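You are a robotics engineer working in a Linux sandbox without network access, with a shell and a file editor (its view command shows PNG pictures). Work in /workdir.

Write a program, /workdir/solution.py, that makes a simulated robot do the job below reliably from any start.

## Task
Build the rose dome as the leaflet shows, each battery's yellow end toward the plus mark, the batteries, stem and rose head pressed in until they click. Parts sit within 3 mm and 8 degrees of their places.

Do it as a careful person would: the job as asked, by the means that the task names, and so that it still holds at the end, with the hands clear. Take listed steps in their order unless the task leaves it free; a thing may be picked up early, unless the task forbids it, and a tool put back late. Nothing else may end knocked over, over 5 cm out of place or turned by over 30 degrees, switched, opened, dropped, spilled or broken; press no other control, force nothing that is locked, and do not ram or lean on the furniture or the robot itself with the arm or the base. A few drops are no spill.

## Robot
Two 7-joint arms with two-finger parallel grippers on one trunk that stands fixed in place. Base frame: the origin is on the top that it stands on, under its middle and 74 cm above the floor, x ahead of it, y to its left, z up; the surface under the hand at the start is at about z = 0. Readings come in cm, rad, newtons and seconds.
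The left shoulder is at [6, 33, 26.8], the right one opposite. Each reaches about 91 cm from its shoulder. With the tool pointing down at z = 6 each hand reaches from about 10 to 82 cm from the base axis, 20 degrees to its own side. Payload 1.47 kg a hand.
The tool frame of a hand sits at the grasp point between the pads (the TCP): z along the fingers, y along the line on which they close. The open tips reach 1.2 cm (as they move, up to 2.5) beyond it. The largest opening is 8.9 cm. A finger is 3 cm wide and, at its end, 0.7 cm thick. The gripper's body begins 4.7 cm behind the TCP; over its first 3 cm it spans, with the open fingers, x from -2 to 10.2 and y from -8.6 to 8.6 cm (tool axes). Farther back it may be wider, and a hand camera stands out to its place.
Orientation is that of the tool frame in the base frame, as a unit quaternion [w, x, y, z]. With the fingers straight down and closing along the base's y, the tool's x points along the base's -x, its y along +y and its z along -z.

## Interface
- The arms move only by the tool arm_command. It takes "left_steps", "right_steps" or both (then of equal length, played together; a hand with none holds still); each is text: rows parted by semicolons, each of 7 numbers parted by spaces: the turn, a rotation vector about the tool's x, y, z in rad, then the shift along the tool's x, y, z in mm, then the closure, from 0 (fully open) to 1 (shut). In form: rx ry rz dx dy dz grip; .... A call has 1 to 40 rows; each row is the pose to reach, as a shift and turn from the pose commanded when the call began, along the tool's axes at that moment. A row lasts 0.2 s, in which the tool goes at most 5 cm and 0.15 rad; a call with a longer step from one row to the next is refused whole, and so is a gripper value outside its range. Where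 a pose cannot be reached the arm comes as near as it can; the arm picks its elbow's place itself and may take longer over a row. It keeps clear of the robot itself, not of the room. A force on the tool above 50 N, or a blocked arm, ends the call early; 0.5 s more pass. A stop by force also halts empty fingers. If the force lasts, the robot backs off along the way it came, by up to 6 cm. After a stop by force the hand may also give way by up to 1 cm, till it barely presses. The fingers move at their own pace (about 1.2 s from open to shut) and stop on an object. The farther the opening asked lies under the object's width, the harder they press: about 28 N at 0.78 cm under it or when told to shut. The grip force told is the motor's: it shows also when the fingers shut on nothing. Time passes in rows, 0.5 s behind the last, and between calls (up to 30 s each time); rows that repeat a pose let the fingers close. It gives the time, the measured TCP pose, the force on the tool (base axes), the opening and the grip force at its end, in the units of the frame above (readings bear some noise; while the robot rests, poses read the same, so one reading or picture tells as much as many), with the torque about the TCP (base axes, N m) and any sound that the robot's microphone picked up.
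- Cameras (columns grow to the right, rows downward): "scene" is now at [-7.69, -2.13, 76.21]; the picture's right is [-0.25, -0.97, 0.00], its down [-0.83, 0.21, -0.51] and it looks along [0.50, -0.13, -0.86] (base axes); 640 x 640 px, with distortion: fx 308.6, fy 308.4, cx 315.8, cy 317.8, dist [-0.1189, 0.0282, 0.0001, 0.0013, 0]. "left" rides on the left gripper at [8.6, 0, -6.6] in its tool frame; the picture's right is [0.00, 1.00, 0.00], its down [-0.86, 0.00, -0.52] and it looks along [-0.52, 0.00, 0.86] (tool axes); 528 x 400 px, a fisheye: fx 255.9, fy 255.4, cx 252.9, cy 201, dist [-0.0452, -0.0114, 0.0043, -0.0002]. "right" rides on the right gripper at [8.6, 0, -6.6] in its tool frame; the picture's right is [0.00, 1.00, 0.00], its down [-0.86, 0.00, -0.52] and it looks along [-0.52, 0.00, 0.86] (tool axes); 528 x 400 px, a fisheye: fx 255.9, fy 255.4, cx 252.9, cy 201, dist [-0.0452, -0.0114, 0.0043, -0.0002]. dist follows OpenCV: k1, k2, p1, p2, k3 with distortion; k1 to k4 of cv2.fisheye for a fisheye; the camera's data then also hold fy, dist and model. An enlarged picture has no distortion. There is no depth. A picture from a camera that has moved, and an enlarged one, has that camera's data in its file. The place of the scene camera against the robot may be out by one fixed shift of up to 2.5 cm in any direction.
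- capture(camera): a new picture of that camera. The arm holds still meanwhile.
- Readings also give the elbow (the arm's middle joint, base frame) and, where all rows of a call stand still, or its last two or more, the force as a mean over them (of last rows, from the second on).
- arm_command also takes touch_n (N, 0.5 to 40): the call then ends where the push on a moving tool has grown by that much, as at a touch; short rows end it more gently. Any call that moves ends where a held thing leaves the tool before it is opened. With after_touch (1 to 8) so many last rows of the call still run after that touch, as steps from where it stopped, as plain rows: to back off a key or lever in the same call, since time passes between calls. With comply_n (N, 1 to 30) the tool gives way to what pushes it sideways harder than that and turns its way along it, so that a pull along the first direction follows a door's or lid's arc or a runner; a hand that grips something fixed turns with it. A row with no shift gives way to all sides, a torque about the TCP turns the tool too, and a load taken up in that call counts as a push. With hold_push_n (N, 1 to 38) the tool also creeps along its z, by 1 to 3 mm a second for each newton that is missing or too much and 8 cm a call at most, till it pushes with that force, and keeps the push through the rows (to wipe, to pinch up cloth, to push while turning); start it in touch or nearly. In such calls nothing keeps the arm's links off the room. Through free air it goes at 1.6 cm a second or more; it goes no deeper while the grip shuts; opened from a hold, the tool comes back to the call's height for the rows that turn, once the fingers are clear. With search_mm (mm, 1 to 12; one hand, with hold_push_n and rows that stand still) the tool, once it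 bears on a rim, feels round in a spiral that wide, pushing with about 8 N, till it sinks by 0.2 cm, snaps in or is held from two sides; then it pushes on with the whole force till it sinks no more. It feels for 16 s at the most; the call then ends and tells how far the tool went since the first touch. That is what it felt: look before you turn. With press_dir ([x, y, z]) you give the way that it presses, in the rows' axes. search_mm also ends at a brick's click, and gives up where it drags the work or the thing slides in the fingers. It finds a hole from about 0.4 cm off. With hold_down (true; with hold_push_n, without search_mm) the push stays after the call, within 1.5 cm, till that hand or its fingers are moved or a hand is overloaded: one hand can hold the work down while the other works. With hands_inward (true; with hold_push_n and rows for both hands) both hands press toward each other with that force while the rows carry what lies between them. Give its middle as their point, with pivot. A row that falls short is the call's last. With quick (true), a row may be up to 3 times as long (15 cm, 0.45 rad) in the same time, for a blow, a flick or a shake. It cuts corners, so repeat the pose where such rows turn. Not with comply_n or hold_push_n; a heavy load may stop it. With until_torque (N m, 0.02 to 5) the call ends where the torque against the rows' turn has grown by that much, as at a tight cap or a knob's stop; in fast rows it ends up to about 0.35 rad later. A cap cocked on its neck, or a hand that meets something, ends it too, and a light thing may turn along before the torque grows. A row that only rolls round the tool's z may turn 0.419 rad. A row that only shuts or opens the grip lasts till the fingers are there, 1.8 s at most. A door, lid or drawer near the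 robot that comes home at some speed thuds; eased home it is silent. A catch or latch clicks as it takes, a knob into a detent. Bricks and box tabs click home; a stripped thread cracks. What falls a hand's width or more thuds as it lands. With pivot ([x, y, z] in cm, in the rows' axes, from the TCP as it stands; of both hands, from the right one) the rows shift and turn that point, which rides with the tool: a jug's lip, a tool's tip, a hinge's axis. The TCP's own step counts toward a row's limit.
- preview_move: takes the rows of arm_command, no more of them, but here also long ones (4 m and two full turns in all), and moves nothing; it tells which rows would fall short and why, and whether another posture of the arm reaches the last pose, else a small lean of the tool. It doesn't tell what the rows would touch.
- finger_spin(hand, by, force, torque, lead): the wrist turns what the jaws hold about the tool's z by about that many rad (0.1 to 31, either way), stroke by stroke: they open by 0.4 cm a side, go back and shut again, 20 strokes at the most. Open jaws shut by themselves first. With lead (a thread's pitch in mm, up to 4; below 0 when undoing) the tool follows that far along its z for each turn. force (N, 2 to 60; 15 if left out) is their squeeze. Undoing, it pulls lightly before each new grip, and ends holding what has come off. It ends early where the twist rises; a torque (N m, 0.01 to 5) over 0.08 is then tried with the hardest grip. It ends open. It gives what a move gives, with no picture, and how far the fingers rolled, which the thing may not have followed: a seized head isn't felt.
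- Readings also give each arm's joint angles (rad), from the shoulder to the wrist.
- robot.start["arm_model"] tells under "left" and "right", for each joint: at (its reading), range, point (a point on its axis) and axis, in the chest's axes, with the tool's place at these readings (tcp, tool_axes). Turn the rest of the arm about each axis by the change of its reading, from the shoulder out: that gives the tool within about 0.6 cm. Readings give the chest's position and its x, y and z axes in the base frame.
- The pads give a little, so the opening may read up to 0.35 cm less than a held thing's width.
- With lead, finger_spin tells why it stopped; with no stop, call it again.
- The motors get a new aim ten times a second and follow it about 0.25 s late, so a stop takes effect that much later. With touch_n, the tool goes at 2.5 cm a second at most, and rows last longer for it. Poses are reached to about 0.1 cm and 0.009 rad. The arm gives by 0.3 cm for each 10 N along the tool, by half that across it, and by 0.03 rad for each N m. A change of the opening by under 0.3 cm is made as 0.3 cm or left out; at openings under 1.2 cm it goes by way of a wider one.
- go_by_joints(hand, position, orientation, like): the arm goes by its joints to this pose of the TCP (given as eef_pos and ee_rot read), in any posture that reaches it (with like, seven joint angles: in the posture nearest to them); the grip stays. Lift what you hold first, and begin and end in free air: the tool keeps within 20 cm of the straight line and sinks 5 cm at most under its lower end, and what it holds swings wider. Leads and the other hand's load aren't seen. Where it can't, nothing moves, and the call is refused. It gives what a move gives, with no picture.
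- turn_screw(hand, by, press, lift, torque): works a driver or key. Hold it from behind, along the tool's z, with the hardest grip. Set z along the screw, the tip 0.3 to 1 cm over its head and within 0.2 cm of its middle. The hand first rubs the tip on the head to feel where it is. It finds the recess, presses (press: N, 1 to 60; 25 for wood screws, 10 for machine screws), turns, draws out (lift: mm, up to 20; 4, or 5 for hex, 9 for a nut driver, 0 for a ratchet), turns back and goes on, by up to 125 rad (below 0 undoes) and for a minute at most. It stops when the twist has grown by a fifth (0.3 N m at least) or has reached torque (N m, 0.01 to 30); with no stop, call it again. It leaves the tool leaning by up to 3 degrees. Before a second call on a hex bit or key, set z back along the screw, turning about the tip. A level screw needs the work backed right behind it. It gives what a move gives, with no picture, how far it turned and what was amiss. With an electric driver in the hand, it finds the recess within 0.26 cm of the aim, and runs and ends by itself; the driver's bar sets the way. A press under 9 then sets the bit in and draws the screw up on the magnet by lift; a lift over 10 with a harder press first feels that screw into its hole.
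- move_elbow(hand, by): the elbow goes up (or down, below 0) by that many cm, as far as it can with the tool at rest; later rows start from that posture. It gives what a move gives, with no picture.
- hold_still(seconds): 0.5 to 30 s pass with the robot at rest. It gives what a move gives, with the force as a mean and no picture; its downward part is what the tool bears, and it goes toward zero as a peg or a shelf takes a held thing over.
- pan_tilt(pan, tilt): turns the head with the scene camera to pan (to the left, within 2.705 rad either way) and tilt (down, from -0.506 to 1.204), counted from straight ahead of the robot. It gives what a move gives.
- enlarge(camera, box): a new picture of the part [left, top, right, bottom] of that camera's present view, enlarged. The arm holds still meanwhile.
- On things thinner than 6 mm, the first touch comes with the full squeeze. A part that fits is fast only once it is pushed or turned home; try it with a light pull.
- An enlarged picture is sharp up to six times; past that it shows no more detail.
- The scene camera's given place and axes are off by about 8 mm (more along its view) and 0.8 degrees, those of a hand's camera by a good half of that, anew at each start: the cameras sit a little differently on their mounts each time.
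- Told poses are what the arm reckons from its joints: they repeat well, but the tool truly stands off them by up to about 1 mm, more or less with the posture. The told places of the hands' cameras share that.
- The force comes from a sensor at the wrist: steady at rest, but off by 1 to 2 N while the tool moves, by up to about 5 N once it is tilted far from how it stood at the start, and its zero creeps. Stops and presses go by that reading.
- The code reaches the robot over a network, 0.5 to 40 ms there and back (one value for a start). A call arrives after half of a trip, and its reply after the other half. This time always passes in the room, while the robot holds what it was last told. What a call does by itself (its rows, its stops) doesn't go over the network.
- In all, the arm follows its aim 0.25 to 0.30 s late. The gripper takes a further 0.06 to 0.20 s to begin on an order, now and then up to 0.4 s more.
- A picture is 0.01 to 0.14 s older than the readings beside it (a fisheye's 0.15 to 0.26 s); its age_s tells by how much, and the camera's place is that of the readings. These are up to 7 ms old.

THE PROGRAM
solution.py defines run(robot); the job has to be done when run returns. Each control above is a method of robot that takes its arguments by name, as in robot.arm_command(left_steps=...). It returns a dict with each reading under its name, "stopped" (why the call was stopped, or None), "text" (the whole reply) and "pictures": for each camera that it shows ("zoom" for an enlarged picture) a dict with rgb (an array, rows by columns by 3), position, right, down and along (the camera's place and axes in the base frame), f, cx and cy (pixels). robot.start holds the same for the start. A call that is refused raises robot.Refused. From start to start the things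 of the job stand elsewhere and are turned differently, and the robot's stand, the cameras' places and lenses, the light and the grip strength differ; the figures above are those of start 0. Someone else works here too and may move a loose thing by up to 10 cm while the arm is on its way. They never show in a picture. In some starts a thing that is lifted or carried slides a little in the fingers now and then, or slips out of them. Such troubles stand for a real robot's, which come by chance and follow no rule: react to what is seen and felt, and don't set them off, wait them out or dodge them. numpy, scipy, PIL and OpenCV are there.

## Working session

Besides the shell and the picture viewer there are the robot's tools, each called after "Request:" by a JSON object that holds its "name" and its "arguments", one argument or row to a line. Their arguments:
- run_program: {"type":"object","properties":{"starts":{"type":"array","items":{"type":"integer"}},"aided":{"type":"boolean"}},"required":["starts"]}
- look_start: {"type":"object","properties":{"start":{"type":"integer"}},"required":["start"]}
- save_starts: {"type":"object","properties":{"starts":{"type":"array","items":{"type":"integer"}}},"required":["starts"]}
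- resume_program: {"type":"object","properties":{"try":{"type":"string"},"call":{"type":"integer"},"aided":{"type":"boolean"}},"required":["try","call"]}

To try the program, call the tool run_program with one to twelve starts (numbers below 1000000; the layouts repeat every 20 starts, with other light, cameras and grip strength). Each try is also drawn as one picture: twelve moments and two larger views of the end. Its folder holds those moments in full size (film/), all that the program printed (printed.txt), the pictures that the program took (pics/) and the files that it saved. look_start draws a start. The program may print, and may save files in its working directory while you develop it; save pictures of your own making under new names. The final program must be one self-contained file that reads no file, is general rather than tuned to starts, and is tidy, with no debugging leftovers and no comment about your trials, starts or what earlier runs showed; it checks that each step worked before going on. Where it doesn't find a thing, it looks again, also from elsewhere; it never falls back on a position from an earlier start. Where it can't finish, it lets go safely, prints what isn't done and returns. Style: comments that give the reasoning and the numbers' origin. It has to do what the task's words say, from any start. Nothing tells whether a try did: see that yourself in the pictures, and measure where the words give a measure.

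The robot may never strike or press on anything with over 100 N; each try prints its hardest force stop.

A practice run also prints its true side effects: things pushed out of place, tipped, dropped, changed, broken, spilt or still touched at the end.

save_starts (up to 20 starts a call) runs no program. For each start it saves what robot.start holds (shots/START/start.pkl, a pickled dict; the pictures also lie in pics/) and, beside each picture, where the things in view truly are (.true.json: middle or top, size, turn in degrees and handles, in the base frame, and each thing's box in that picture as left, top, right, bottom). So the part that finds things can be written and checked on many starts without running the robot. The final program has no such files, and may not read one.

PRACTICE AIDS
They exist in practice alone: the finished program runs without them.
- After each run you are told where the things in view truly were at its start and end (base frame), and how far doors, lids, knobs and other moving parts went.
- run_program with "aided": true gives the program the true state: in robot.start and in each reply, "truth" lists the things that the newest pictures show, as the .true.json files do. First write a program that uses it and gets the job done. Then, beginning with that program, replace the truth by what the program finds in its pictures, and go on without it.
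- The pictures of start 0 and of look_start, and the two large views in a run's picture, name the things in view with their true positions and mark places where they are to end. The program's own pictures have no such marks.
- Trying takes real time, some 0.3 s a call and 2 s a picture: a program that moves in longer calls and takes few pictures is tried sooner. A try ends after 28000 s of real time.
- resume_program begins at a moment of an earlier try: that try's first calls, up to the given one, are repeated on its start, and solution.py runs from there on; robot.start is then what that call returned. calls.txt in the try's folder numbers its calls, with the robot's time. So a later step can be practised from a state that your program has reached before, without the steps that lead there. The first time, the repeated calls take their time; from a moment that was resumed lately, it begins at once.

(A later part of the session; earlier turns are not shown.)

```bash
cd /workdir && cat dev/e_things.py dev/f_table.py
```

```text
# ---------------------------------------------------------------- the things on the table

ABOVE = 100 * UP
FIXED = 0.002   # as a spread: this turn is not to be fitted


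def by_hue(rows):
    """The same rows, deaf to brightness: shadows and black things then count for nothing."""
    cues = rows[:, 9:]
    tinted = np.ptp(cues, axis=1, keepdims=True) > 0
    return np.hstack([rows[:, :9], np.where(tinted, 1.5 * (cues - cues.mean(1, keepdims=True)), cues)])


def widened(rows, by):
    """The same rows, scanned with a longer step from inside to outside."""
    return rows * ([1] * 6 + [by] * 3 + [1] * 3)


def beads(radius, z, size, count, turn=0.0):
    """So many spheres of this size on a level circle."""
    middles = radius * heading(turn + np.arange(count) * TURN / count) + z * UP
    return np.column_stack([middles, np.full(count, size)])


def pole(heights, size):
    return np.array([(0, 0, z, size) for z in heights], float)


class Thing:
    """Something that is found from above and that the arms keep clear of."""

    middle = np.zeros(3)   # the point by which it is found, in its own frame
    raised = 0.0           # how high its foot is expected

    def __init__(self, name, outline, solid, turns, core, sure, plan=None, pitch=0.25):
        self.name, self.outline = name, outline
        self.solid = np.vstack(solid)   # spheres that fill it
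        self.top = (self.solid[:, 2] + self.solid[:, 3]).max()
        self.turns = turns              # how often it looks the same in a full turn; 0: round
        self.core = core                # radius of the patch of table that it has to itself
        self.sure = sure                # scan score from which it counts as seen
        self.plan = outline(ABOVE) if plan is None else plan   # what the scan looks for
        self.pitch = pitch              # the scan's cell
        self.pose = None                # unknown till it is seen, and while it is held
        self.seat = None                # its pose in the base's frame, once it is built in

    @property
    def place(self):
        return self.pose(self.middle)

    def yaws(self):
        """Steps that move its outer edge by under three scan cells."""
        if not self.turns:
            return np.zeros(1)
        span = TURN / self.turns
        return np.linspace(0, span, int(span * length(self.plan[:, :2]).max() / (2.6 * self.pitch)) + 2)[:-1]

    def from_scan(self, pose, view):
        """Its pose, given where the scan found its plan; of like turns the one it had before."""
        if self.pose is None or self.turns == 1:
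            return pose
        turn = wrap(pose.yaw - self.pose.yaw, TURN / self.turns) if self.turns else 0.0
        return upright(pose.p, self.pose.yaw + turn)

    def gauge(self, views, guess):
        """Its exact pose from close views, with the share of its outline that was seen there."""
        turns = np.linspace(-0.35, 0.35, 9) if self.turns else [0.0]
        return locate(views, self.outline, [guess * Pose(R=rot(turn * UP)) for turn in turns], 1.6,
                      [0.3, 0.3, 0.5, FIXED, FIXED, 0.1 if self.turns else FIXED])

    def spheres(self, pose):
        return placed(pose.p[None], pose.R[None], self.solid)[0]

    def extent(self, pose):
        """Points all over it, by which a picture is framed."""
        return pose(np.vstack([self.solid[:, :3] + self.solid[:, 3:] * way for way in (X, -X, Y, -Y)]))

    def obstacles(self):
        return [balls(self.spheres(self.pose))]


class Board(Thing):
    """A wooden plate; parts may lie on it."""

    def __init__(self, name, half, pegs, turns, sure, pitch):
        super().__init__(name, slab_outline(*half), pegs, turns, 0, sure, pitch=pitch)
        self.half = np.array(half)

    def from_scan(self, pose, view):
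        """Fingers pass close by its edges and pegs, so the scan's coarse steps are not good enough."""
        pose = super().from_scan(pose, view)
        exact, score = fit([view], self.outline, pose, [0.4, 0.4, FIXED, FIXED, FIXED, 0.04], 0.8)
        return exact if score > 0.3 else pose

    def obstacles(self):
        return super().obstacles() + [block(self.pose, self.half)]


class Leaflet(Thing):
    def __init__(self):
        super().__init__("leaflet", leaflet_outline, [pole([0], 0)], 1, 0, 0.45,
                         widened(leaflet_outline(ABOVE), 1.5), 0.5)

    def yaws(self):
        return np.radians(np.arange(-30, 31, 2.0))   # it stands facing the robot

    def obstacles(self):
        back, face = self.pose.inverse(), unit([-LEAFLET_TOP, 0, LEAFLET_BACK])

        def distance(points):
            p = back(points)
            return np.maximum.reduce([p @ face, np.abs(p[..., 1]) - 21, p[..., 2] - LEAFLET_TOP, p[..., 0] - 19.3])
        return [distance]


# ---------------------------------------------------------------- the parts and their grips

ROUND = np.arange(16) * TURN / 16
LEANS = (0.0, 0.22, -0.22, 0.42, -0.42, 0.6, -0.6)


def grips(sides, leans, low, contact, width, across=0.0, ahead=0.0):
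    """Grips from above, as (tool pose in the part's frame, cost), the camera toward each of sides.

    The fingers' lowest corner is at height low, and at height contact the pads' middle is on
    the part's axis, but for across (along the tool's y) and ahead (the axis toward the camera).
    """
    made = []
    for lean in leans:
        slope, rise = np.tan(abs(lean)) + 1e-9, contact - low
        covered = min(rise / slope, 2 * FINGER_HALF / np.cos(lean) - rise * slope)
        way = 1 if lean >= 0 else -1
        for side in sides:
            R = pointing_down(side, lean)
            corner = low * UP + (way * (covered - rise * slope) / 2 - ahead) * heading(side)
            made.append((Pose(corner + R @ [-way * FINGER_HALF, across, -tip_reach(width)], R),
                         3 * abs(lean) + 8 * lean ** 2))
    return made


def along_leaves(count, leans, low, contact, width, across):
    """One pad on a leaf's tip, the other against the two leaves opposite."""
    leaves = np.arange(count) * TURN / count
    return [grip for way in (1, -1)
            for grip in grips(leaves + way * np.pi / 2, leans, low, contact, width, way * across)]


class Part(Thing):
    """A thing that is built in: how it is gripped and where it goes."""

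    click = False    # it has to be pressed home
    heavy = False    # it has to hang straight
    clear = False    # the camera sees through it
    squeeze = 0.0    # the opening that is asked for to hold it
    slack = 0.4      # it is down when it bears within so much of its height
    play = 0.6       # seen farther from the axis, it is not on its guide

    def fitting(self, grips, widths, wide, height, lead, **traits):
        self.grips = grips
        self.widths = widths       # least and greatest opening while it is held
        self.wide = wide           # the opening with which the fingers come to it
        self.loose = wide          # and that with which they leave it
        self.height = height       # of its foot in the finished dome
        self.lead = lead           # how far above that it meets what guides it
        self.held_outline = self.outline
        self.tries = np.zeros(len(grips))   # how often each grip has come to nothing
        vars(self).update(traits)
        return self

    def seats(self):
        """Its poses in the finished dome, in the base's frame; the leaflet lines all up with x."""
        count = self.turns or len(ROUND)
        return [upright(self.height * UP, k * TURN / count) for k in range(count)]

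    def gauge_held(self, view, guess):
        """Its pose in the fingers. One view tells depth poorly, so that is trusted unless it has slid."""
        spread = np.array([0.3, 0.15, 0.04, 0.02, 0.05, 0.1 if self.turns else FIXED])
        found, _ = search(view, self.held_outline, [guess], 1.3, view.tool.axis)
        pose, score = fit([view], self.held_outline, found, spread, frame=view.tool.R)
        if length(pose.p - guess.p) > 0.25:
            spread[2], spread[4] = 0.5, 0.12
            pose, score = fit([view], self.held_outline, pose, spread, frame=view.tool.R)
        return pose, score


class Battery(Part):
    def __init__(self):
        solid = [(x, 0, CELL_R, CELL_R) for x in np.linspace(-1.8, 1.8, 5)]
        super().__init__("battery", battery_outline, solid, 1, 1.0, 0.75, by_hue(battery_outline(ABOVE)))
        # It first bears on the cradle's clips, 0.65 cm above its place.
        self.fitting(grips([0, np.pi], LEANS, 0.25, CELL_R, 1.4), (1.1, 1.7), 2.7, CRADLE_Z + 0.05, 1.5,
                     click=True, slack=0.9, loose=2.2)

    def seats(self):
        """In either cradle, rolled by 0.2 rad: leaning so, the inner finger misses the post."""
        middle = Pose(CELL_R * UP)
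        return [Pose([0, side * CRADLE_Y, self.height]) * middle * Pose(R=rot(-0.2 * side * X)) * middle.inverse()
                for side in (1, -1)]


class Rose(Part):
    """It lies on its side, x upward. The pads take its bloom from above; the tool leans to stand it up."""

    middle = BLOOM_Z * UP

    def __init__(self):
        solid = [pole([BLOOM_Z], BLOOM_R), pole([0.6], 0.85), pole([1.8], 1.1)]
        super().__init__("rose head", socket_outline, solid, 0, 2.0, 0.85, by_hue(rim(BLOOM_R, 2.3, RED)), 0.4)
        made = []
        for lean in np.radians([35, 45, 55, 65, 75, 85]):
            for side in (0.0, 0.2, -0.2):
                R = pointing_down(side, lean)
                # The tips reach 1.3 cm past the bloom's middle.
                made.append((Pose(self.middle + R[:, 2] * (1.3 - tip_reach(5.0)), R), 2 * abs(lean - 0.9) + 5 * abs(side)))
        self.fitting(made, (4.0, 5.9), 7.0, 11.6, 0.9, click=True)

    def lying(self, foot, bloom):
        axis = unit(bloom - foot)
        return Pose(foot, axes_from(axis, np.cross(axis, UP) + 1e-6 * Y))

    def bloom(self, views, guess):
        """The middle of the red ball near guess, or None."""
        points = []
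        for view in views:
            red = view.shades[..., 0] - view.shades[..., 1:].max(-1) > 0.55
            pixels = np.argwhere(ndimage.binary_opening(red))[:, ::-1].astype(np.int32)
            pixels = pixels[length(pixels - view.pixels(guess)) < 3.6 * view.scale(guess)]
            if len(pixels) < 6 * view.scale(guess) ** 2:   # its outline holds about 15 square cm
                return None
            hull = cv2.moments(cv2.convexHull(pixels))
            points.append(view.camera.p + view.rays(np.array([hull["m10"], hull["m01"]]) / hull["m00"]))
        return crossing([view.camera.p for view in views], points, guess)

    def pointing(self, views, bloom):
        """Its pose with the socket in the greenest of all directions round the bloom."""
        k = np.arange(1500) + 0.5   # a golden-angle spiral spreads directions evenly
        rise = 1 - 2 * k / len(k)
        ways = heading(2.39996 * k) * np.sqrt(1 - rise ** 2)[:, None] + UP * rise[:, None]
        ways = ways[ways[:, 2] > -0.42]   # lower, the socket would be in the table
        score = 0
        for view in views:
            green = view.shades[..., 1] - view.shades[..., 0]
            green = cv2.GaussianBlur(np.clip(green - np.median(green), 0, 0.3), (0, 0), 0.35 * view.scale(bloom))
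            score = score + sample(green, view.pixels(bloom + 3.6 * ways)[:, None])[:, 0]
        return self.lying(bloom + BLOOM_Z * ways[score.argmax()], bloom)

    def from_scan(self, pose, view):
        return self.pointing([view], pose.p + BLOOM_R * UP)

    def gauge(self, views, guess):
        bloom = self.bloom(views, guess(self.middle))
        if bloom is None:
            return guess, 0.0
        if guess.tilt < 0.3:   # upright, it hides its socket
            return guess.shifted(bloom - guess(self.middle)), 1.0
        pose, score = fit(views, socket_outline, self.pointing(views, bloom), [0.3, 0.3, 0.3, 0.1, 0.1, 0.1], 0.4)
        return self.lying(pose.p, bloom), score

    def gauge_held(self, view, guess):
        """Squeezed, the bloom stays where it is but may turn, so the socket is looked for all round."""
        found, _ = search(view, socket_outline, [guess], 1.3, view.camera.axis)
        pose, score = fit([view], socket_outline, found, [0.3, 0.3, 0.3, 0.1, 0.1, 0.1])
        return Pose(pose.p, between(guess.axis, guess(self.middle) - pose.p) @ guess.R), score


def leaf_part(name, outline, count, height, leaf, sure, pitch, plan):
    solid = [pole([0.6, height - 0.6], 0.65)] + [beads(r, z, size, count) for r, z, size in leaf]
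    return Part(name, outline, solid, count, 0.7, sure, plan, pitch)


def make_parts():
    """The parts in the leaflet's order."""
    solid = [beads(3.9, 1.3, 1.35, 16), beads(2.0, 1.4, 1.3, 6), pole([2.8], 1.25)]
    cover = Part("moss cover", cover_outline, solid, 0, 5.0, 0.65,
                 by_hue(np.vstack([rim(1.5, 5.2, GREEN), rim(4, 1.2, -YELLOW, n=12)])), 0.4)
    cover.fitting(grips(ROUND, LEANS, 2.95, 3.6, 2.3), (1.9, 2.7), 3.8, DECK, 4.0)

    ring = Part("light ring", ring_outline, [beads(1.7, 0.55, 0.58, 12)], 8, 2.0, 0.73, ring_outline(ABOVE)[:56], 0.2)
    ring.fitting(grips(ROUND, LEANS, 0.2, 0.7, 4.3), (3.8, 4.7), 5.7, 5.2, 1.2)

    shaft = np.vstack([rim(z, STEM_R, GREEN, n=8) for z in (3, 4, 5, 6, 7, 7.5)] + [rim(2, HUB_R, GREEN, n=16)])
    stem = Part("stem", stem_outline, [pole(np.arange(0.3, 7.5, 0.59), 0.33), pole([1.8], 0.68)], 0, 0.7, 0.5, shaft, 0.2)
    # It stands in a socket of the peg board. The tips take it just over its collar, and push on that.
    stem.fitting(grips(ROUND, LEANS[:3], 2.1, 3.6, 0.6, ahead=0.7), (0.3, 0.9), 2.4, 4.8, 1.6,
                 click=True, raised=1.2, held_outline=stem_foot_outline)

    pair = leaf_part("leaf pair", pair_outline, 2, 1.8, [(1.5, 1.1, 0.8), (2.5, 1.3, 1.2), (3.8, 1.5, 0.8)],
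                     0.7, 0.25, pair_outline(ABOVE)[48:])
    pair.fitting(grips([0, np.pi], LEANS, 0.3, 1.2, 2.0), (1.1, 2.8), 3.9, 6.8, 5.7)

    trio = leaf_part("leaf trio", trio_outline, 3, 1.8, [(1.4, 1.2, 0.6), (2.3, 1.2, 0.8)],
                     0.72, 0.25, trio_outline(ABOVE)[48:])
    trio.fitting(along_leaves(3, LEANS, 0.3, 1.3, 4.8, 0.78), (3.4, 5.3), 6.2, 8.6, 3.9)

    star = leaf_part("sepal star", star_outline, 5, 1.2, [(1.4, 1.0, 0.45)], 0.5, 0.2,
                     np.vstack([star_outline(ABOVE)[48:], widened(by_hue(rim(1.1, 1.55, GREEN, n=20)), 3.5)]))
    star.fitting(along_leaves(5, LEANS, 0.2, 1.05, 3.45, 0.17), (2.7, 3.9), 4.8, 10.4, 2.1)

    # The thin gold band is scanned as two steps, each with its inner sample on the band.
    band = [rim(0.2, DOME_R - 0.1 + 0.27 * way, way * (YELLOW + DARK), n=24) for way in (1, -1)]
    dome = Part("dome", dome_outline, [beads(5.1, 1.0, 1.0, 16), pole([6.1, 9, 11.6], 6.1), pole([18, 19.7], 1.2)], 0, 5.8,
                0.36, np.vstack(band + [rim(FLANGE, 1.66, YELLOW, n=32), rim(20.5, KNOB_R, YELLOW, n=16)]))
    # Nothing centres it on the base, so it has to be seen well within the task's 3 mm.
    dome.fitting(grips(ROUND, LEANS[:5], 18.5, 19.7, 2.1), (1.7, 2.5), 4.0, 1.6, 3.6, heavy=True, clear=True, play=0.2)

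    loops = [beads(r, z, size, 2) for r, z, size in ((2.2, 0.8, 0.6), (3.7, 1.0, 1.0), (3.9, 1.9, 0.9))]
    tails = [beads(r, 0.4, size, 2, np.radians(-48)) for r, size in ((2.4, 0.5), (3.9, 0.8))]
    bow = Part("bow", bow_outline, [pole([0.6], 1.4), *loops, *tails], 2, 1.5, 0.62, by_hue(bow_outline(ABOVE)))
    # Its ring is soft: an opening of 2.7 cm holds it with 2 to 3 N. Even so it rubs on the knob
    # till it is let go, and then slides down the rest of the way.
    bow.fitting(grips([-0.47, np.pi - 0.47], LEANS, 0.2, 0.8, 2.8), (2.5, 3.1), 4.3, 1.6 + FLANGE, 2.8,
                squeeze=2.7, slack=1.8)
    return [Battery(), Battery(), cover, ring, stem, pair, trio, star, Rose(), dome, bow]


def make_base():
    solid = [beads(6.5, 0.8, 0.9, 28), beads(3.9, 1.9, 1.5, 12), pole([3.0, 3.9, 4.8, 5.7], 0.72)]
    return Thing("base", base_outline, solid, 1, 7.0, 0.72, base_outline(ABOVE)[::2], 0.33)


def make_boards():
    """The peg board, with the stem's socket at (-8.5, 4), and the small battery rest."""
    pegs = [(0, 4, 1.7, 0.3), (8.5, 4, 1.7, 0.3), (-5.5, -4.5, 1.7, 0.3), (5.5, -4.5, 1.7, 0.3), (-8.5, 4, 1.9, 0.9)]
    return [Board("peg board", (12, 8, 1.0), pegs, 2, 0.55, 0.5), Board("rest", (4, 4, 0.8), [pole([0], 0)], 4, 0.58, 0.33)]

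# ---------------------------------------------------------------- what is known of the table

# The top, the wall behind it, and the mast of the scene camera: foot, neck, bar and leaning post.
ROOM = [lambda points: points[..., 2], lambda points: 76 - points[..., 0],
        cylinder([0, 0], 5, 4.5), cylinder([0, 0], 3.5, 8), block(Pose([-1, 0, 8.7]), np.array([7, 1.8, 1.2])),
        block(Pose([-9.5, 0, 45], rot(-0.26 * Y)), np.array([1.2, 1, 37]))]
FEET = np.array([[6, 33], [6, -33], [0, 0]])   # of the arms and of the mast


def unseen(points):
    """While the tall things are not found, they may be anywhere but right at the arms' feet."""
    at_foot = length(points[..., None, :2] - FEET[:2]).min(-1) < 15
    return np.where(at_foot, 50.0, points[..., 2] - LEAFLET_TOP - 0.5)


class Table:
    """The things and where they were last seen."""

    def __init__(self):
        self.leaflet, self.boards, self.base, self.parts = Leaflet(), make_boards(), make_base(), make_parts()
        self.cover, self.ring, self.stem = self.parts[2:5]
        self.rose, self.dome = self.parts[8:10]
        # Plain shapes are looked for last, when the others have claimed their places.
        self.things = [self.leaflet, *self.boards, self.base] + [self.parts[i] for i in (2, 8, 9, 10, 0, 1, 5, 6, 3, 7, 4)]
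        self.blind = True     # a tall thing may stand anywhere
        self.base_yaw = 0.0   # kept for when the cover hides the marks that show it

    def built(self):
        return [self.base] + [part for part in self.parts if part.seat is not None]

    def obstacles(self, ignore=()):
        return ROOM + [unseen] * self.blind + [distance for thing in self.things for distance in
                                               (thing.obstacles() if thing.pose and thing not in ignore else [])]

    def record(self, thing, pose):
        """Note a thing's pose; what is built into the base goes with the base."""
        thing.pose = pose
        if thing is self.base:
            self.base_yaw = pose.yaw if pose else self.base_yaw
            for part in self.built()[1:]:
                part.pose = pose and pose * part.seat
        board = self.boards[0]
        if thing is self.stem and pose and board.pose and board.pose.inverse()(pose.p)[0] > 0:
            board.pose = board.pose * upright([0, 0, 0], np.pi)   # the stem tells its ends apart

    def floor(self, p):
        """The height of what a thing at p stands on."""
        return max([0.0] + [board.half[2] for board in self.boards
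                            if board.pose and (np.abs(board.pose.inverse()(p))[:2] < board.half[:2]).all()])

    def possible(self, thing, p, view):
        """Not so, if another thing is there, or the leaflet is in the way: it shows the parts too."""
        if not -5 < p[0] < 74 or length(p[:2] - FEET).min() < 8:
            return False
        if thing is self.leaflet:
            return p[0] > 35 and abs(p[1]) < 35
        if self.leaflet.pose:
            way = p + np.linspace(0.02, 1, 40)[:, None] * (view.camera.p - p)
            if self.leaflet.obstacles()[0](way).min() < -0.3:
                return False
        return not any(other is not thing and other.pose and other.seat is None and other.core and thing.core
                       and length((other.place - p)[:2]) < other.core + thing.core - 0.5
                       for other in self.things)

    def looks(self, thing):
        """What shows of a thing from above, and at which height: the cover hides the base's marks."""
        if thing is self.base and self.cover.seat:
            return self.cover, DECK
        return thing, thing.raised

    def spot(self, thing, views, near=None, radius=34.0):
        """Scan the views for a thing, near a place or under each camera; records it if it is seen."""
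        shown, raised = self.looks(thing)
        plan = turned(Pose(raised * UP), shown.plan)
        hits = [(score, pose, view) for view in views
                for pose, score in scan(view, plan, shown.yaws(), view.camera.p if near is None else near, radius, shown.pitch)
                if score > 0.7 * shown.sure and self.possible(thing, pose.p, view)]

        def merit(hit):
            """A second view that agrees settles close calls."""
            same = [score for score, pose, view in hits if view is not hit[2] and length(pose.p - hit[1].p) < 2.5]
            return hit[0] + 0.15 * max(same, default=0)
        sure = [hit for hit in hits if hit[0] >= shown.sure]
        if not sure:
            return False
        _, pose, view = max(sure, key=merit)
        # On a board, it is nearer to the camera along the same line of sight.
        higher = max(0, self.floor(pose.p) - raised) if thing.core else 0
        sight = view.camera.p - pose.p - plan[:, 2].mean() * UP
        pose = pose.shifted(higher * sight / sight[2] + thing.raised * UP)
        self.record(thing, thing.from_scan(pose, view) if shown is thing else upright(pose.p, self.base_yaw))
        return True

    def refresh(self, view):
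        """Bring up to date all that the view should show; gives what is no longer to be seen there."""
        missing = []
        for thing in self.things[1:]:
            if thing.pose and thing.seat is None:
                shown, raised = self.looks(thing)
                place = thing.place
                if view.shows(upright(at_height(place, raised), thing.pose.yaw)(shown.plan[:, :3])).mean() > 0.85:
                    # Someone may have moved it by up to 10 cm.
                    if not any(self.spot(thing, [view], place, radius) for radius in (2.5, 13)):
                        missing.append(thing)
                    elif length((thing.place - place)[:2]) > 1.5: log("MOVED", thing.name, place, thing.place)   #D
        return missing
```

```bash
cd /workdir && cat dev/g_cell.py dev/d_parts.py dev/y_dev.py dev/mk.sh
```

```text
# ---------------------------------------------------------------- looking round

# From 55 cm up, seven pictures cover the top within the arms' reach: (hand, x, y).
SURVEY = [(0, 52, 36), (0, 26, 44), (0, 22, 8), (1, 46, -2), (1, 44, -36), (1, 24, -48), (1, 16, -14)]
# Views of the base that tell a camera's shift from its turn: (bearing, lean, distance, to the side).
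CALIBRATION = [(-2, 0, 24, 0), (-1, -0.37, 22, 9), (0, 0, 30, -11), (0, 0.24, 20, 0), (1, -0.28, 26, -9), (2, 0, 22, 9)]
# Pairs of moves of the tool that give two views some 8 cm apart, with their costs; rolling needs the least room.
SIGHTS = [(Pose(a * Y), Pose(b * Y), cost)
          for a, b, cost in ((-4.5, 4.5, 0), (4.5, -4.5, 0), (7, 0, 1.5), (-7, 0, 1.5), (-2.5, 2.5, 3))]
SIGHTS.append((Pose(R=rot(-0.4 * UP)), Pose(R=rot(0.4 * UP)), 4))


class Cell(Table):
    """The two arms at the table, and how they look at it."""

    def __init__(self, robot):
        super().__init__()
        self.robot, self.last, self.clicks = robot, robot.start, 0
        self.hands = [Hand(self, "left"), Hand(self, "right")]

    def note(self, reply):
        self.last = reply
        self.clicks += "snap" in str(reply.get("heard"))
        if reply.get("heard"): log("HEARD", reply["heard"])   #D

    def park(self, hand):
        """Out to its own side and high up, where it is in nobody's way."""
        place = np.array([-4, 74 * np.sign(hand.chain.shoulder[1]), 38])
        if length(hand.pose.p - place) > 5 and hand.go([[Pose(place, pointing_down(side))] for side in ROUND]) is None:
            raise Trouble(f"the {hand.name} arm finds no way to the side")

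    def overhead(self, hand, point, height=42.0):
        """Bring the camera over point, and the hand higher than any loose thing. False if it can't."""
        self.park(hand.other)
        R = pointing_down(0, -0.3)   # so the point lies clear of the fingers in the picture
        if hand.part and hand.part.heavy:
            R = between(hand.pose.R @ hand.held.axis, UP) @ hand.pose.R
            height += 10
        point = at_height(point, 0)
        tool = hand.vantage(Pose(point + height * UP - R @ hand.camera.p, R), point + beads(6, 2, 0, 12)[:, :3])
        side = heading(bearing(R[:, 0]))
        spins = [upright(point, turn) * Pose(-point) for turn in ROUND]
        for lower in (0, 4, 9, 15):
            for shifts in ([0], [7, -7], [14, -14]):
                ways = [[spin * tool.shifted(by * side - lower * UP)] for by in shifts for spin in spins]
                if hand.go(ways, need=1.5) is not None:
                    return True
        return False

    def survey_view(self, which, x, y):
        hand, point = self.hands[which], np.array([x, y, 0.0])
        return [hand.shot(point, 31)] if self.overhead(hand, point, 55) else []

    def survey(self):
        """Find all things, and find out how the hands' cameras truly sit."""
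        for hand in self.hands:
            hand.follow([Pose(at_height(hand.aim.p, max(hand.aim.p[2], 38)), hand.aim.R)], step=4)
        views = [(self.hands[spot[0]], view) for spot in SURVEY for view in self.survey_view(*spot)]
        for thing in self.things:
            self.spot(thing, [view for _, view in views])
        for thing in (self.leaflet, self.dome, self.base):
            if thing.pose is None:
                self.find(thing)
        self.blind = False
        for hand in self.hands[::-1]:
            self.calibrate(hand)
        for hand, view in views:
            view.camera = view.told * hand.mount
        for thing in self.things:
            if thing.pose and thing is not self.base:
                near = thing.place
                self.spot(thing, [view for _, view in views if view.shows(near)], near, 4)
        log_things(self)   #D

    def find(self, thing, near=(30, 0)):
        """Look for a thing from all the survey's places, nearest first, and then from beside them."""
        log("FIND", thing.name)   #D
        self.record(thing, None)
        was_blind, self.blind = self.blind, self.blind or thing in (self.dome, self.base)
        spots = sorted(SURVEY, key=lambda spot: length(np.subtract(spot[1:], near[:2])))
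        found = any(self.spot(thing, self.survey_view(which, x + dx, y + dy))
                    for dx, dy in ((0, 0), (7, -7), (-6, 7)) for which, x, y in spots)
        if not found:
            raise Trouble(f"the {thing.name} is nowhere to be seen")
        self.blind = was_blind

    def glance(self, hand, thing):
        """Look down on a thing and its neighbours before the hand goes among them."""
        place = thing.place
        if not self.overhead(hand, place):
            raise Trouble(f"the {hand.name} hand finds no way over the {thing.name}")
        view = hand.shot(at_height(place, 0), 22)
        missing = self.refresh(view)
        show(f"glance_{thing.name}", view, [(t.pose, t.outline) for t in self.things if t.pose])   #D
        log("glance", thing.name, hand.name, thing.place, "missing", [t.name for t in missing])   #D
        if self.dome in missing or thing in missing:
            raise Lost(self.dome if self.dome in missing else thing)

    def calibrate(self, hand):
        """The camera's true mount, from six views of the base; done again if the base was moved meanwhile."""
        for _ in range(3):
            try:
                self.glance(hand, self.base)
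            except Lost as lost:
                self.find(lost.thing, lost.thing.place)
            middle = self.base.pose(3 * UP)
            outward = bearing(middle - hand.chain.shoulder)
            views, poses = [], []
            self.park(hand.other)
            for side, lean, away, aside in CALIBRATION:
                changes = [(turn, back) for turn in (0, 0.3, -0.3, 0.6, -0.6) for back in (0, 6)]
                ways = []
                for turn, back in changes:
                    R = pointing_down(outward + side + turn, lean)
                    ways.append([Pose(middle + R @ (aside * Y - hand.camera((away + back) * UP)), R)])
                # Things are known to about 2 cm so far.
                if hand.go(ways, [3 * abs(turn) + 0.3 * back for turn, back in changes], need=3.0) is not None:
                    view = hand.shot(middle, 6.5)
                    pose, score = locate([view], base_outline, [self.base.pose], 2.5, [1, 1, 1, 0.05, 0.05, 0.1])
                    if score > 0.5:
                        views.append(view)
                        poses.append(pose)
            self.overhead(hand, middle)
            if len(views) >= 4:
                mount, base = calibrate(views, poses, base_outline)
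                misses = [length(view.pixels(pose(DECK * UP)) - view.pixels(base(DECK * UP), view.told * mount))
                          / view.scale(base.p) for view, pose in zip(views, poses)]
                log("mount", hand.name, mount.p, rotvec(mount.R), base.p, np.degrees(base.yaw).round(1), np.array(misses))   #D
                if max(misses) < 0.25:
                    hand.mount = mount
                    return self.record(self.base, base)
        raise Trouble(f"the {hand.name} camera does not get a steady view of the base")

    def sight(self, hand, near, points, then=(), touched=None):
        """Two pictures of points, from either side of the pose near; None if there is no room.

        They are taken in a posture from which the hand can follow the poses then, so that the
        arm's own errors are the same in looking and in working. It ends at the first of those.
        """
        self.park(hand.other)
        # Leaning more than this, the camera would look level, into the clutter of the room.
        near = near * Pose(R=rot(max(0, np.arcsin(-near.R[2, 0]) - 0.45) * Y))
        middle = points.mean(0)
        for back in (0, 3, 8, 15):
            start = near.shifted(back * unit(UP - near.axis))
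            pairs = [(start * a, start * b) for a, b, _ in SIGHTS]
            pairs = [(hand.vantage(a, points), hand.vantage(b, points)) for a, b in pairs] + pairs
            ways = [[a, a.toward(b, 0.5), b, *(b.toward(pose, 0.5) for pose in then[:1]), *then] for a, b in pairs]
            chosen = hand.go(ways, [cost + plain for plain in (0, 3) for _, _, cost in SIGHTS], touched=touched)
            if chosen is not None:
                views = [hand.shot(middle, length(points - middle).max() + 1.2)]
                hand.glide(ways[chosen][2])
                views.append(hand.shot(middle, length(points - middle).max() + 1.2))
                if then:
                    hand.glide(then[0])
                return views
        return None

# ---------------------------------------------------------------- the parts' outlines

# Sizes are in cm, measured on the parts with the calibrated hand cameras. Each part's frame
# has its origin in the middle of its foot and z up, as it stands in the finished dome.
DECK, POST_TOP, POST_R = 2.4, 6.4, 0.675   # base: its deck and the post in the middle
MARK_X, MARK_R = 3.41, 1.065               # the plus mark lies toward +x, the minus toward -x
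CRADLE_Y, CRADLE_Z = 2.9, 2.63             # the floors of the two battery cradles
CELL_R, CELL_HALF = 0.72, 2.47             # battery; its yellow end lies toward +x
STEM_R, STEM_LENGTH = 0.28, 7.7
HUB_R, HUB_HOLE = 0.65, 0.35               # the tubes of the leaves and of the rose head
DOME_R, KNOB_R, KNOB_TOP, FLANGE = 6.05, 1.1, 20.8, 18.0
BLOOM_Z, BLOOM_R = 4.2, 2.5                # the rose head's red ball
LEAFLET_BACK, LEAFLET_TOP = 14.3, 26.5     # its top edge, from its lower one


def base_outline(eye):
    rows = [rim(DECK, MARK_R, YELLOW, middle=(MARK_X, 0)), rim(DECK, MARK_R, GREEN, middle=(-MARK_X, 0)),
            rim(POST_TOP, POST_R, DARK, eye, -1, n=24), flanks(DECK + 0.5, POST_TOP, POST_R, DARK, eye)]
    for y in (CRADLE_Y, -CRADLE_Y):
        for side in (1, -1):
            z = DECK if side * (eye[1] - y) > 0 else CRADLE_Z
            edge = y + side * 0.675
            rows.append(stroke((-1.3, edge, z), (1.3, edge, z), side * Y, DARK, 6))
    return np.vstack(rows)


def upright_battery(eye):
    """With its yellow end up; the colour changes 1 cm from the middle."""
    rows = [flanks(-CELL_HALF, 1.0, CELL_R, GREEN, eye), flanks(1.0, CELL_HALF, CELL_R, YELLOW, eye, 6)]
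    for z, radius, out, cue in ((1.0, CELL_R, -1, YELLOW - GREEN), (-CELL_HALF, CELL_R - 0.04, -1, GREEN),
                                (CELL_HALF, CELL_R - 0.04, 1, YELLOW)):
        face_shows = z != 1.0 and out * (eye[2] - z) > 0   # the end faces are green
        edge = rim(z, radius, GREEN if face_shows else cue, at_height(eye, 0), -1 if face_shows else 1, n=16)
        edge[:, 6:9] = out * UP
        rows.append(edge)
    return np.vstack(rows)


battery_outline = moved(Pose(CELL_R * UP, rot(np.pi / 2 * Y)), upright_battery)


def tube(height, radius, hole, cue, eye):
    """An upright tube, seen from above: its hole, its lit top and its silhouette."""
    return np.vstack([rim(height, hole, DARK, n=24), rim(height, radius, cue, eye, -1, n=24),
                      rim(height, radius, BRIGHT, eye, 1, n=24)])


def cover_outline(eye):
    return np.vstack([tube(4.0, 1.21, 0.75, -YELLOW, eye), rim(2.35, 5.0, GREEN, eye, -1),
                      rim(0, 5.22, GREEN, eye, 1)])


def post_outline(eye):
    """The post's top, as it shows inside the cover's collar."""
    return np.vstack([rim(POST_TOP, 0.43, DARK, n=24), rim(POST_TOP, POST_R - 0.04, BRIGHT, n=24)])


def ring_outline(eye):
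    lamps = [rim(1.1, 0.185, YELLOW, middle=1.755 * heading(k * TURN / 8), n=6) for k in range(8)]
    return np.vstack([rim(1.1, 2.2, BRIGHT, n=32), rim(1.1, 1.3, DARK, n=24), *lamps])


def stem_outline(eye):
    return np.vstack([flanks(2.6, STEM_LENGTH - 0.2, STEM_R, GREEN, eye, 20),
                      rim(STEM_LENGTH - 0.05, STEM_R - 0.04, GREEN, eye, -1, n=16),
                      rim(2.0, HUB_R, GREEN, eye, -1, n=16), rim(1.6, HUB_R, GREEN, eye, 1, n=16)])


def shaft_outline(low, top, eye):
    """The bare end of the stem in the build, where it has all colours behind it."""
    return np.vstack([flanks(low, top - 0.1, STEM_R, ANY, eye, 14), rim(top - 0.05, STEM_R - 0.04, ANY, eye, -1, n=24)])


def stem_foot_outline(eye):
    """What shows of the stem below the fingers that hold it: its collar and the pin under that."""
    return np.vstack([flanks(0.1, 1.2, STEM_R, GREEN, eye, 12), rim(0.05, STEM_R - 0.04, GREEN, eye, 1, n=24),
                      rim(2.0, HUB_R, GREEN, eye, -1, n=16), rim(1.6, HUB_R, GREEN, eye, 1, n=24)])


def blades(corners, count, cue):
    """So many like leaves round the z axis; corners: one leaf's edge, anticlockwise."""
    rows = []
    for k in range(count):
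        edge = np.transpose(corners) @ rot(k * TURN / count * UP).T
        rows += [stroke(a, b, unit(np.cross(b - a, UP)), cue, 2) for a, b in zip(edge, edge[1:])]
    return np.vstack(rows)


def leaves_outline(height, count, corners):
    edges = blades(corners, count, GREEN)
    return lambda eye: np.vstack([tube(height, HUB_R, HUB_HOLE, GREEN, eye), rim(0, HUB_R, GREEN, eye, 1, n=24),
                                  flanks(0, height / 2, HUB_R, GREEN, eye, 4), edges])


pair_outline = leaves_outline(1.8, 2, [[0.89, 1.44, 2.23, 3.02, 3.81, 4.68, 3.81, 3.02, 2.23, 1.44, 0.89],
                                       [-0.53, -0.88, -1.08, -0.99, -0.62, 0.0, 0.9, 1.27, 1.44, 1.14, 0.68],
                                       [0.86, 1.25, 1.6, 1.51, 1.65, 1.5, 1.62, 1.71, 1.5, 1.12, 0.99]])
trio_outline = leaves_outline(1.8, 3, [[0.8, 1.15, 1.65, 2.15, 2.65, 3.21, 2.65, 2.15, 1.65, 1.15, 0.8],
                                       [-0.21, -0.41, -0.58, -0.61, -0.47, -0.07, 0.71, 0.97, 0.98, 0.71, 0.38],
                                       [0.85, 1.19, 1.39, 1.38, 1.47, 1.25, 1.51, 1.48, 1.41, 1.13, 0.91]])
star_outline = leaves_outline(1.2, 5, [[0.89, 1.25, 1.61, 1.91, 1.61, 1.25, 0.89],
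                                       [-0.34, -0.39, -0.27, 0.0, 0.27, 0.39, 0.34],
                                       [1.03, 1.12, 1.08, 1.02, 1.08, 1.12, 1.03]])
TAILS = turned(Pose(R=rot(np.radians(-50) * UP)), blades(
    [[1.6, 2.8, 3.7, 4.63, 4.62, 3.7, 2.8, 1.6], [-0.46, -0.59, -0.67, -0.75, 1.08, 0.84, 0.61, 0.33],
     [0.55, 0.53, 0.35, 0.16, 0.16, 0.35, 0.53, 0.55]], 2, RED))


def bow_outline(eye):
    """Its ring and two flat tails; the loops, along x, look different from every side."""
    return np.vstack([tube(1.39, 1.49, 1.16, RED, eye), rim(0, 1.49, RED, eye, 1, n=24), TAILS])


def socket_outline(eye):
    """The green tube under the rose head, seen from any side."""
    rows = [flanks(0, 1.1, HUB_R - 0.02, GREEN, eye), rim(0, HUB_R - 0.02, GREEN, eye, 1 if eye[2] > 0 else -1, n=24)]
    if eye[2] < -0.3 * length(eye[:2]):
        rows.append(rim(0, HUB_HOLE, DARK, n=12))
    return np.vstack(rows)


def knob_outline(eye):
    return np.vstack([rim(KNOB_TOP - 0.1, KNOB_R - 0.08, YELLOW, eye, -1, n=24),
                      flanks(FLANGE + 0.6, KNOB_TOP - 0.2, KNOB_R, YELLOW, eye),
                      rim(FLANGE, 1.66, YELLOW, eye, -1, n=32), rim(FLANGE - 0.4, 1.66, YELLOW, eye, 1, n=32)])


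def dome_outline(eye):
    """The glass hardly shows; its gold knob and the gold band round its foot do."""
    return np.vstack([knob_outline(eye), rim(0, DOME_R - 0.05, YELLOW + DARK, eye, 1),
                      rim(0.35, DOME_R, YELLOW + DARK, eye, -1)])


def slab_outline(half_x, half_y, top):
    corners = [(half_x, -half_y, top), (half_x, half_y, top), (-half_x, half_y, top), (-half_x, -half_y, top)]
    corners = np.array(corners + corners[:1])
    edges = np.vstack([stroke(a, b, unit(np.cross(b - a, UP)), WOOD, 14) for a, b in zip(corners, corners[1:])])
    return lambda eye: edges


def leaflet_outline(eye):
    """Its sloping face: the lower edge runs along y through the origin, the top lies toward +x."""
    foot, top = np.array([0, 21, 0.1]), np.array([0.55 * LEAFLET_BACK, 21, 0.55 * LEAFLET_TOP])
    flip = np.array([1, -1, 1])
    return np.vstack([stroke(foot, foot * flip, -X, PAPER, 24), stroke(foot, top, Y, PAPER, 14),
                      stroke(foot * flip, top * flip, -Y, PAPER, 14)])


# dev helpers
import pickle, time, sys
from PIL import Image
np.set_printoptions(precision=2,suppress=True,linewidth=220,legacy='1.25')
_log=[None,0,time.process_time()]
def log(*a):
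    if _log[0] is None: _log[0]=open('log.txt','a')
    print(*a,file=_log[0],flush=True)
def keep(name,view):
    d={k:((v.p,v.R) if isinstance(v,Pose) else v) for k,v in view.__dict__.items() if k not in('shades','rgb')}
    Image.fromarray(view.rgb).save(name+'.png'); pickle.dump(d,open(name+'.pkl','wb'))
def load(name):
    v=View.__new__(View); d=pickle.load(open(name,'rb'))
    v.__dict__={k:(Pose(*x) if k in('told','camera','tool') and x is not None else x) for k,x in d.items()}; v.__dict__.setdefault('gap',8.88); v.__dict__.setdefault('load',())
    if 'rgb' not in d: v.rgb=np.array(Image.open(name[:-4]+'.png').convert('RGB'))
    return v
def draw(view,pose,outline,name=None,im=None,col=(255,0,255)):
    im=view.rgb.copy() if im is None else im
    for u in in_picture(view,pose,outline)[1]: cv2.circle(im,(int(round(u[0]*16)),int(round(u[1]*16))),20,col,-1,cv2.LINE_AA,4)
    if name: Image.fromarray(im).save(name+'.png')
    return im
def show(name,views,marks):
    _log[1]+=1; name='%03d_%s'%(_log[1],name.split()[-1] if ' ' not in name else name.split('_')[0]+'_'+name.split()[-1])
    views=views if isinstance(views,list) else [views]; ims=[]
    for k,v in enumerate(views):
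        keep(f'v{name}{k}',v); im=v.rgb.copy()
        for j,(p,o) in enumerate(marks): draw(v,p,o,im=im,col=((255,0,255),(0,255,255))[j%2])
        ims.append(cv2.resize(im,(528,528)))
    Image.fromarray(np.hstack(ims)).save(f's{name}.jpg',quality=85); pickle.dump([(p.p,p.R) for p,_ in marks],open(f'm{name}.pkl','wb')); log('  [%s cpu %.0f]'%(name,time.process_time()-_log[2]))
def log_things(c):
    log('things',[(t.name.split()[-1],t.pose and t.place.round(1).tolist()) for t in c.things])
#!/bin/bash
# dev build (with logging) -> solution.py and dev/lib.py; "mk.sh final" strips the dev lines
cd /workdir
if [ "$1" = final ]; then cat dev/[a-h]_*.py | grep -v '#D$' > solution.py; else cat dev/[a-h]_*.py dev/y_dev.py > dev/lib.py; cp dev/lib.py solution.py; fi
python3 -c "import solution"; wc -l solution.py
```

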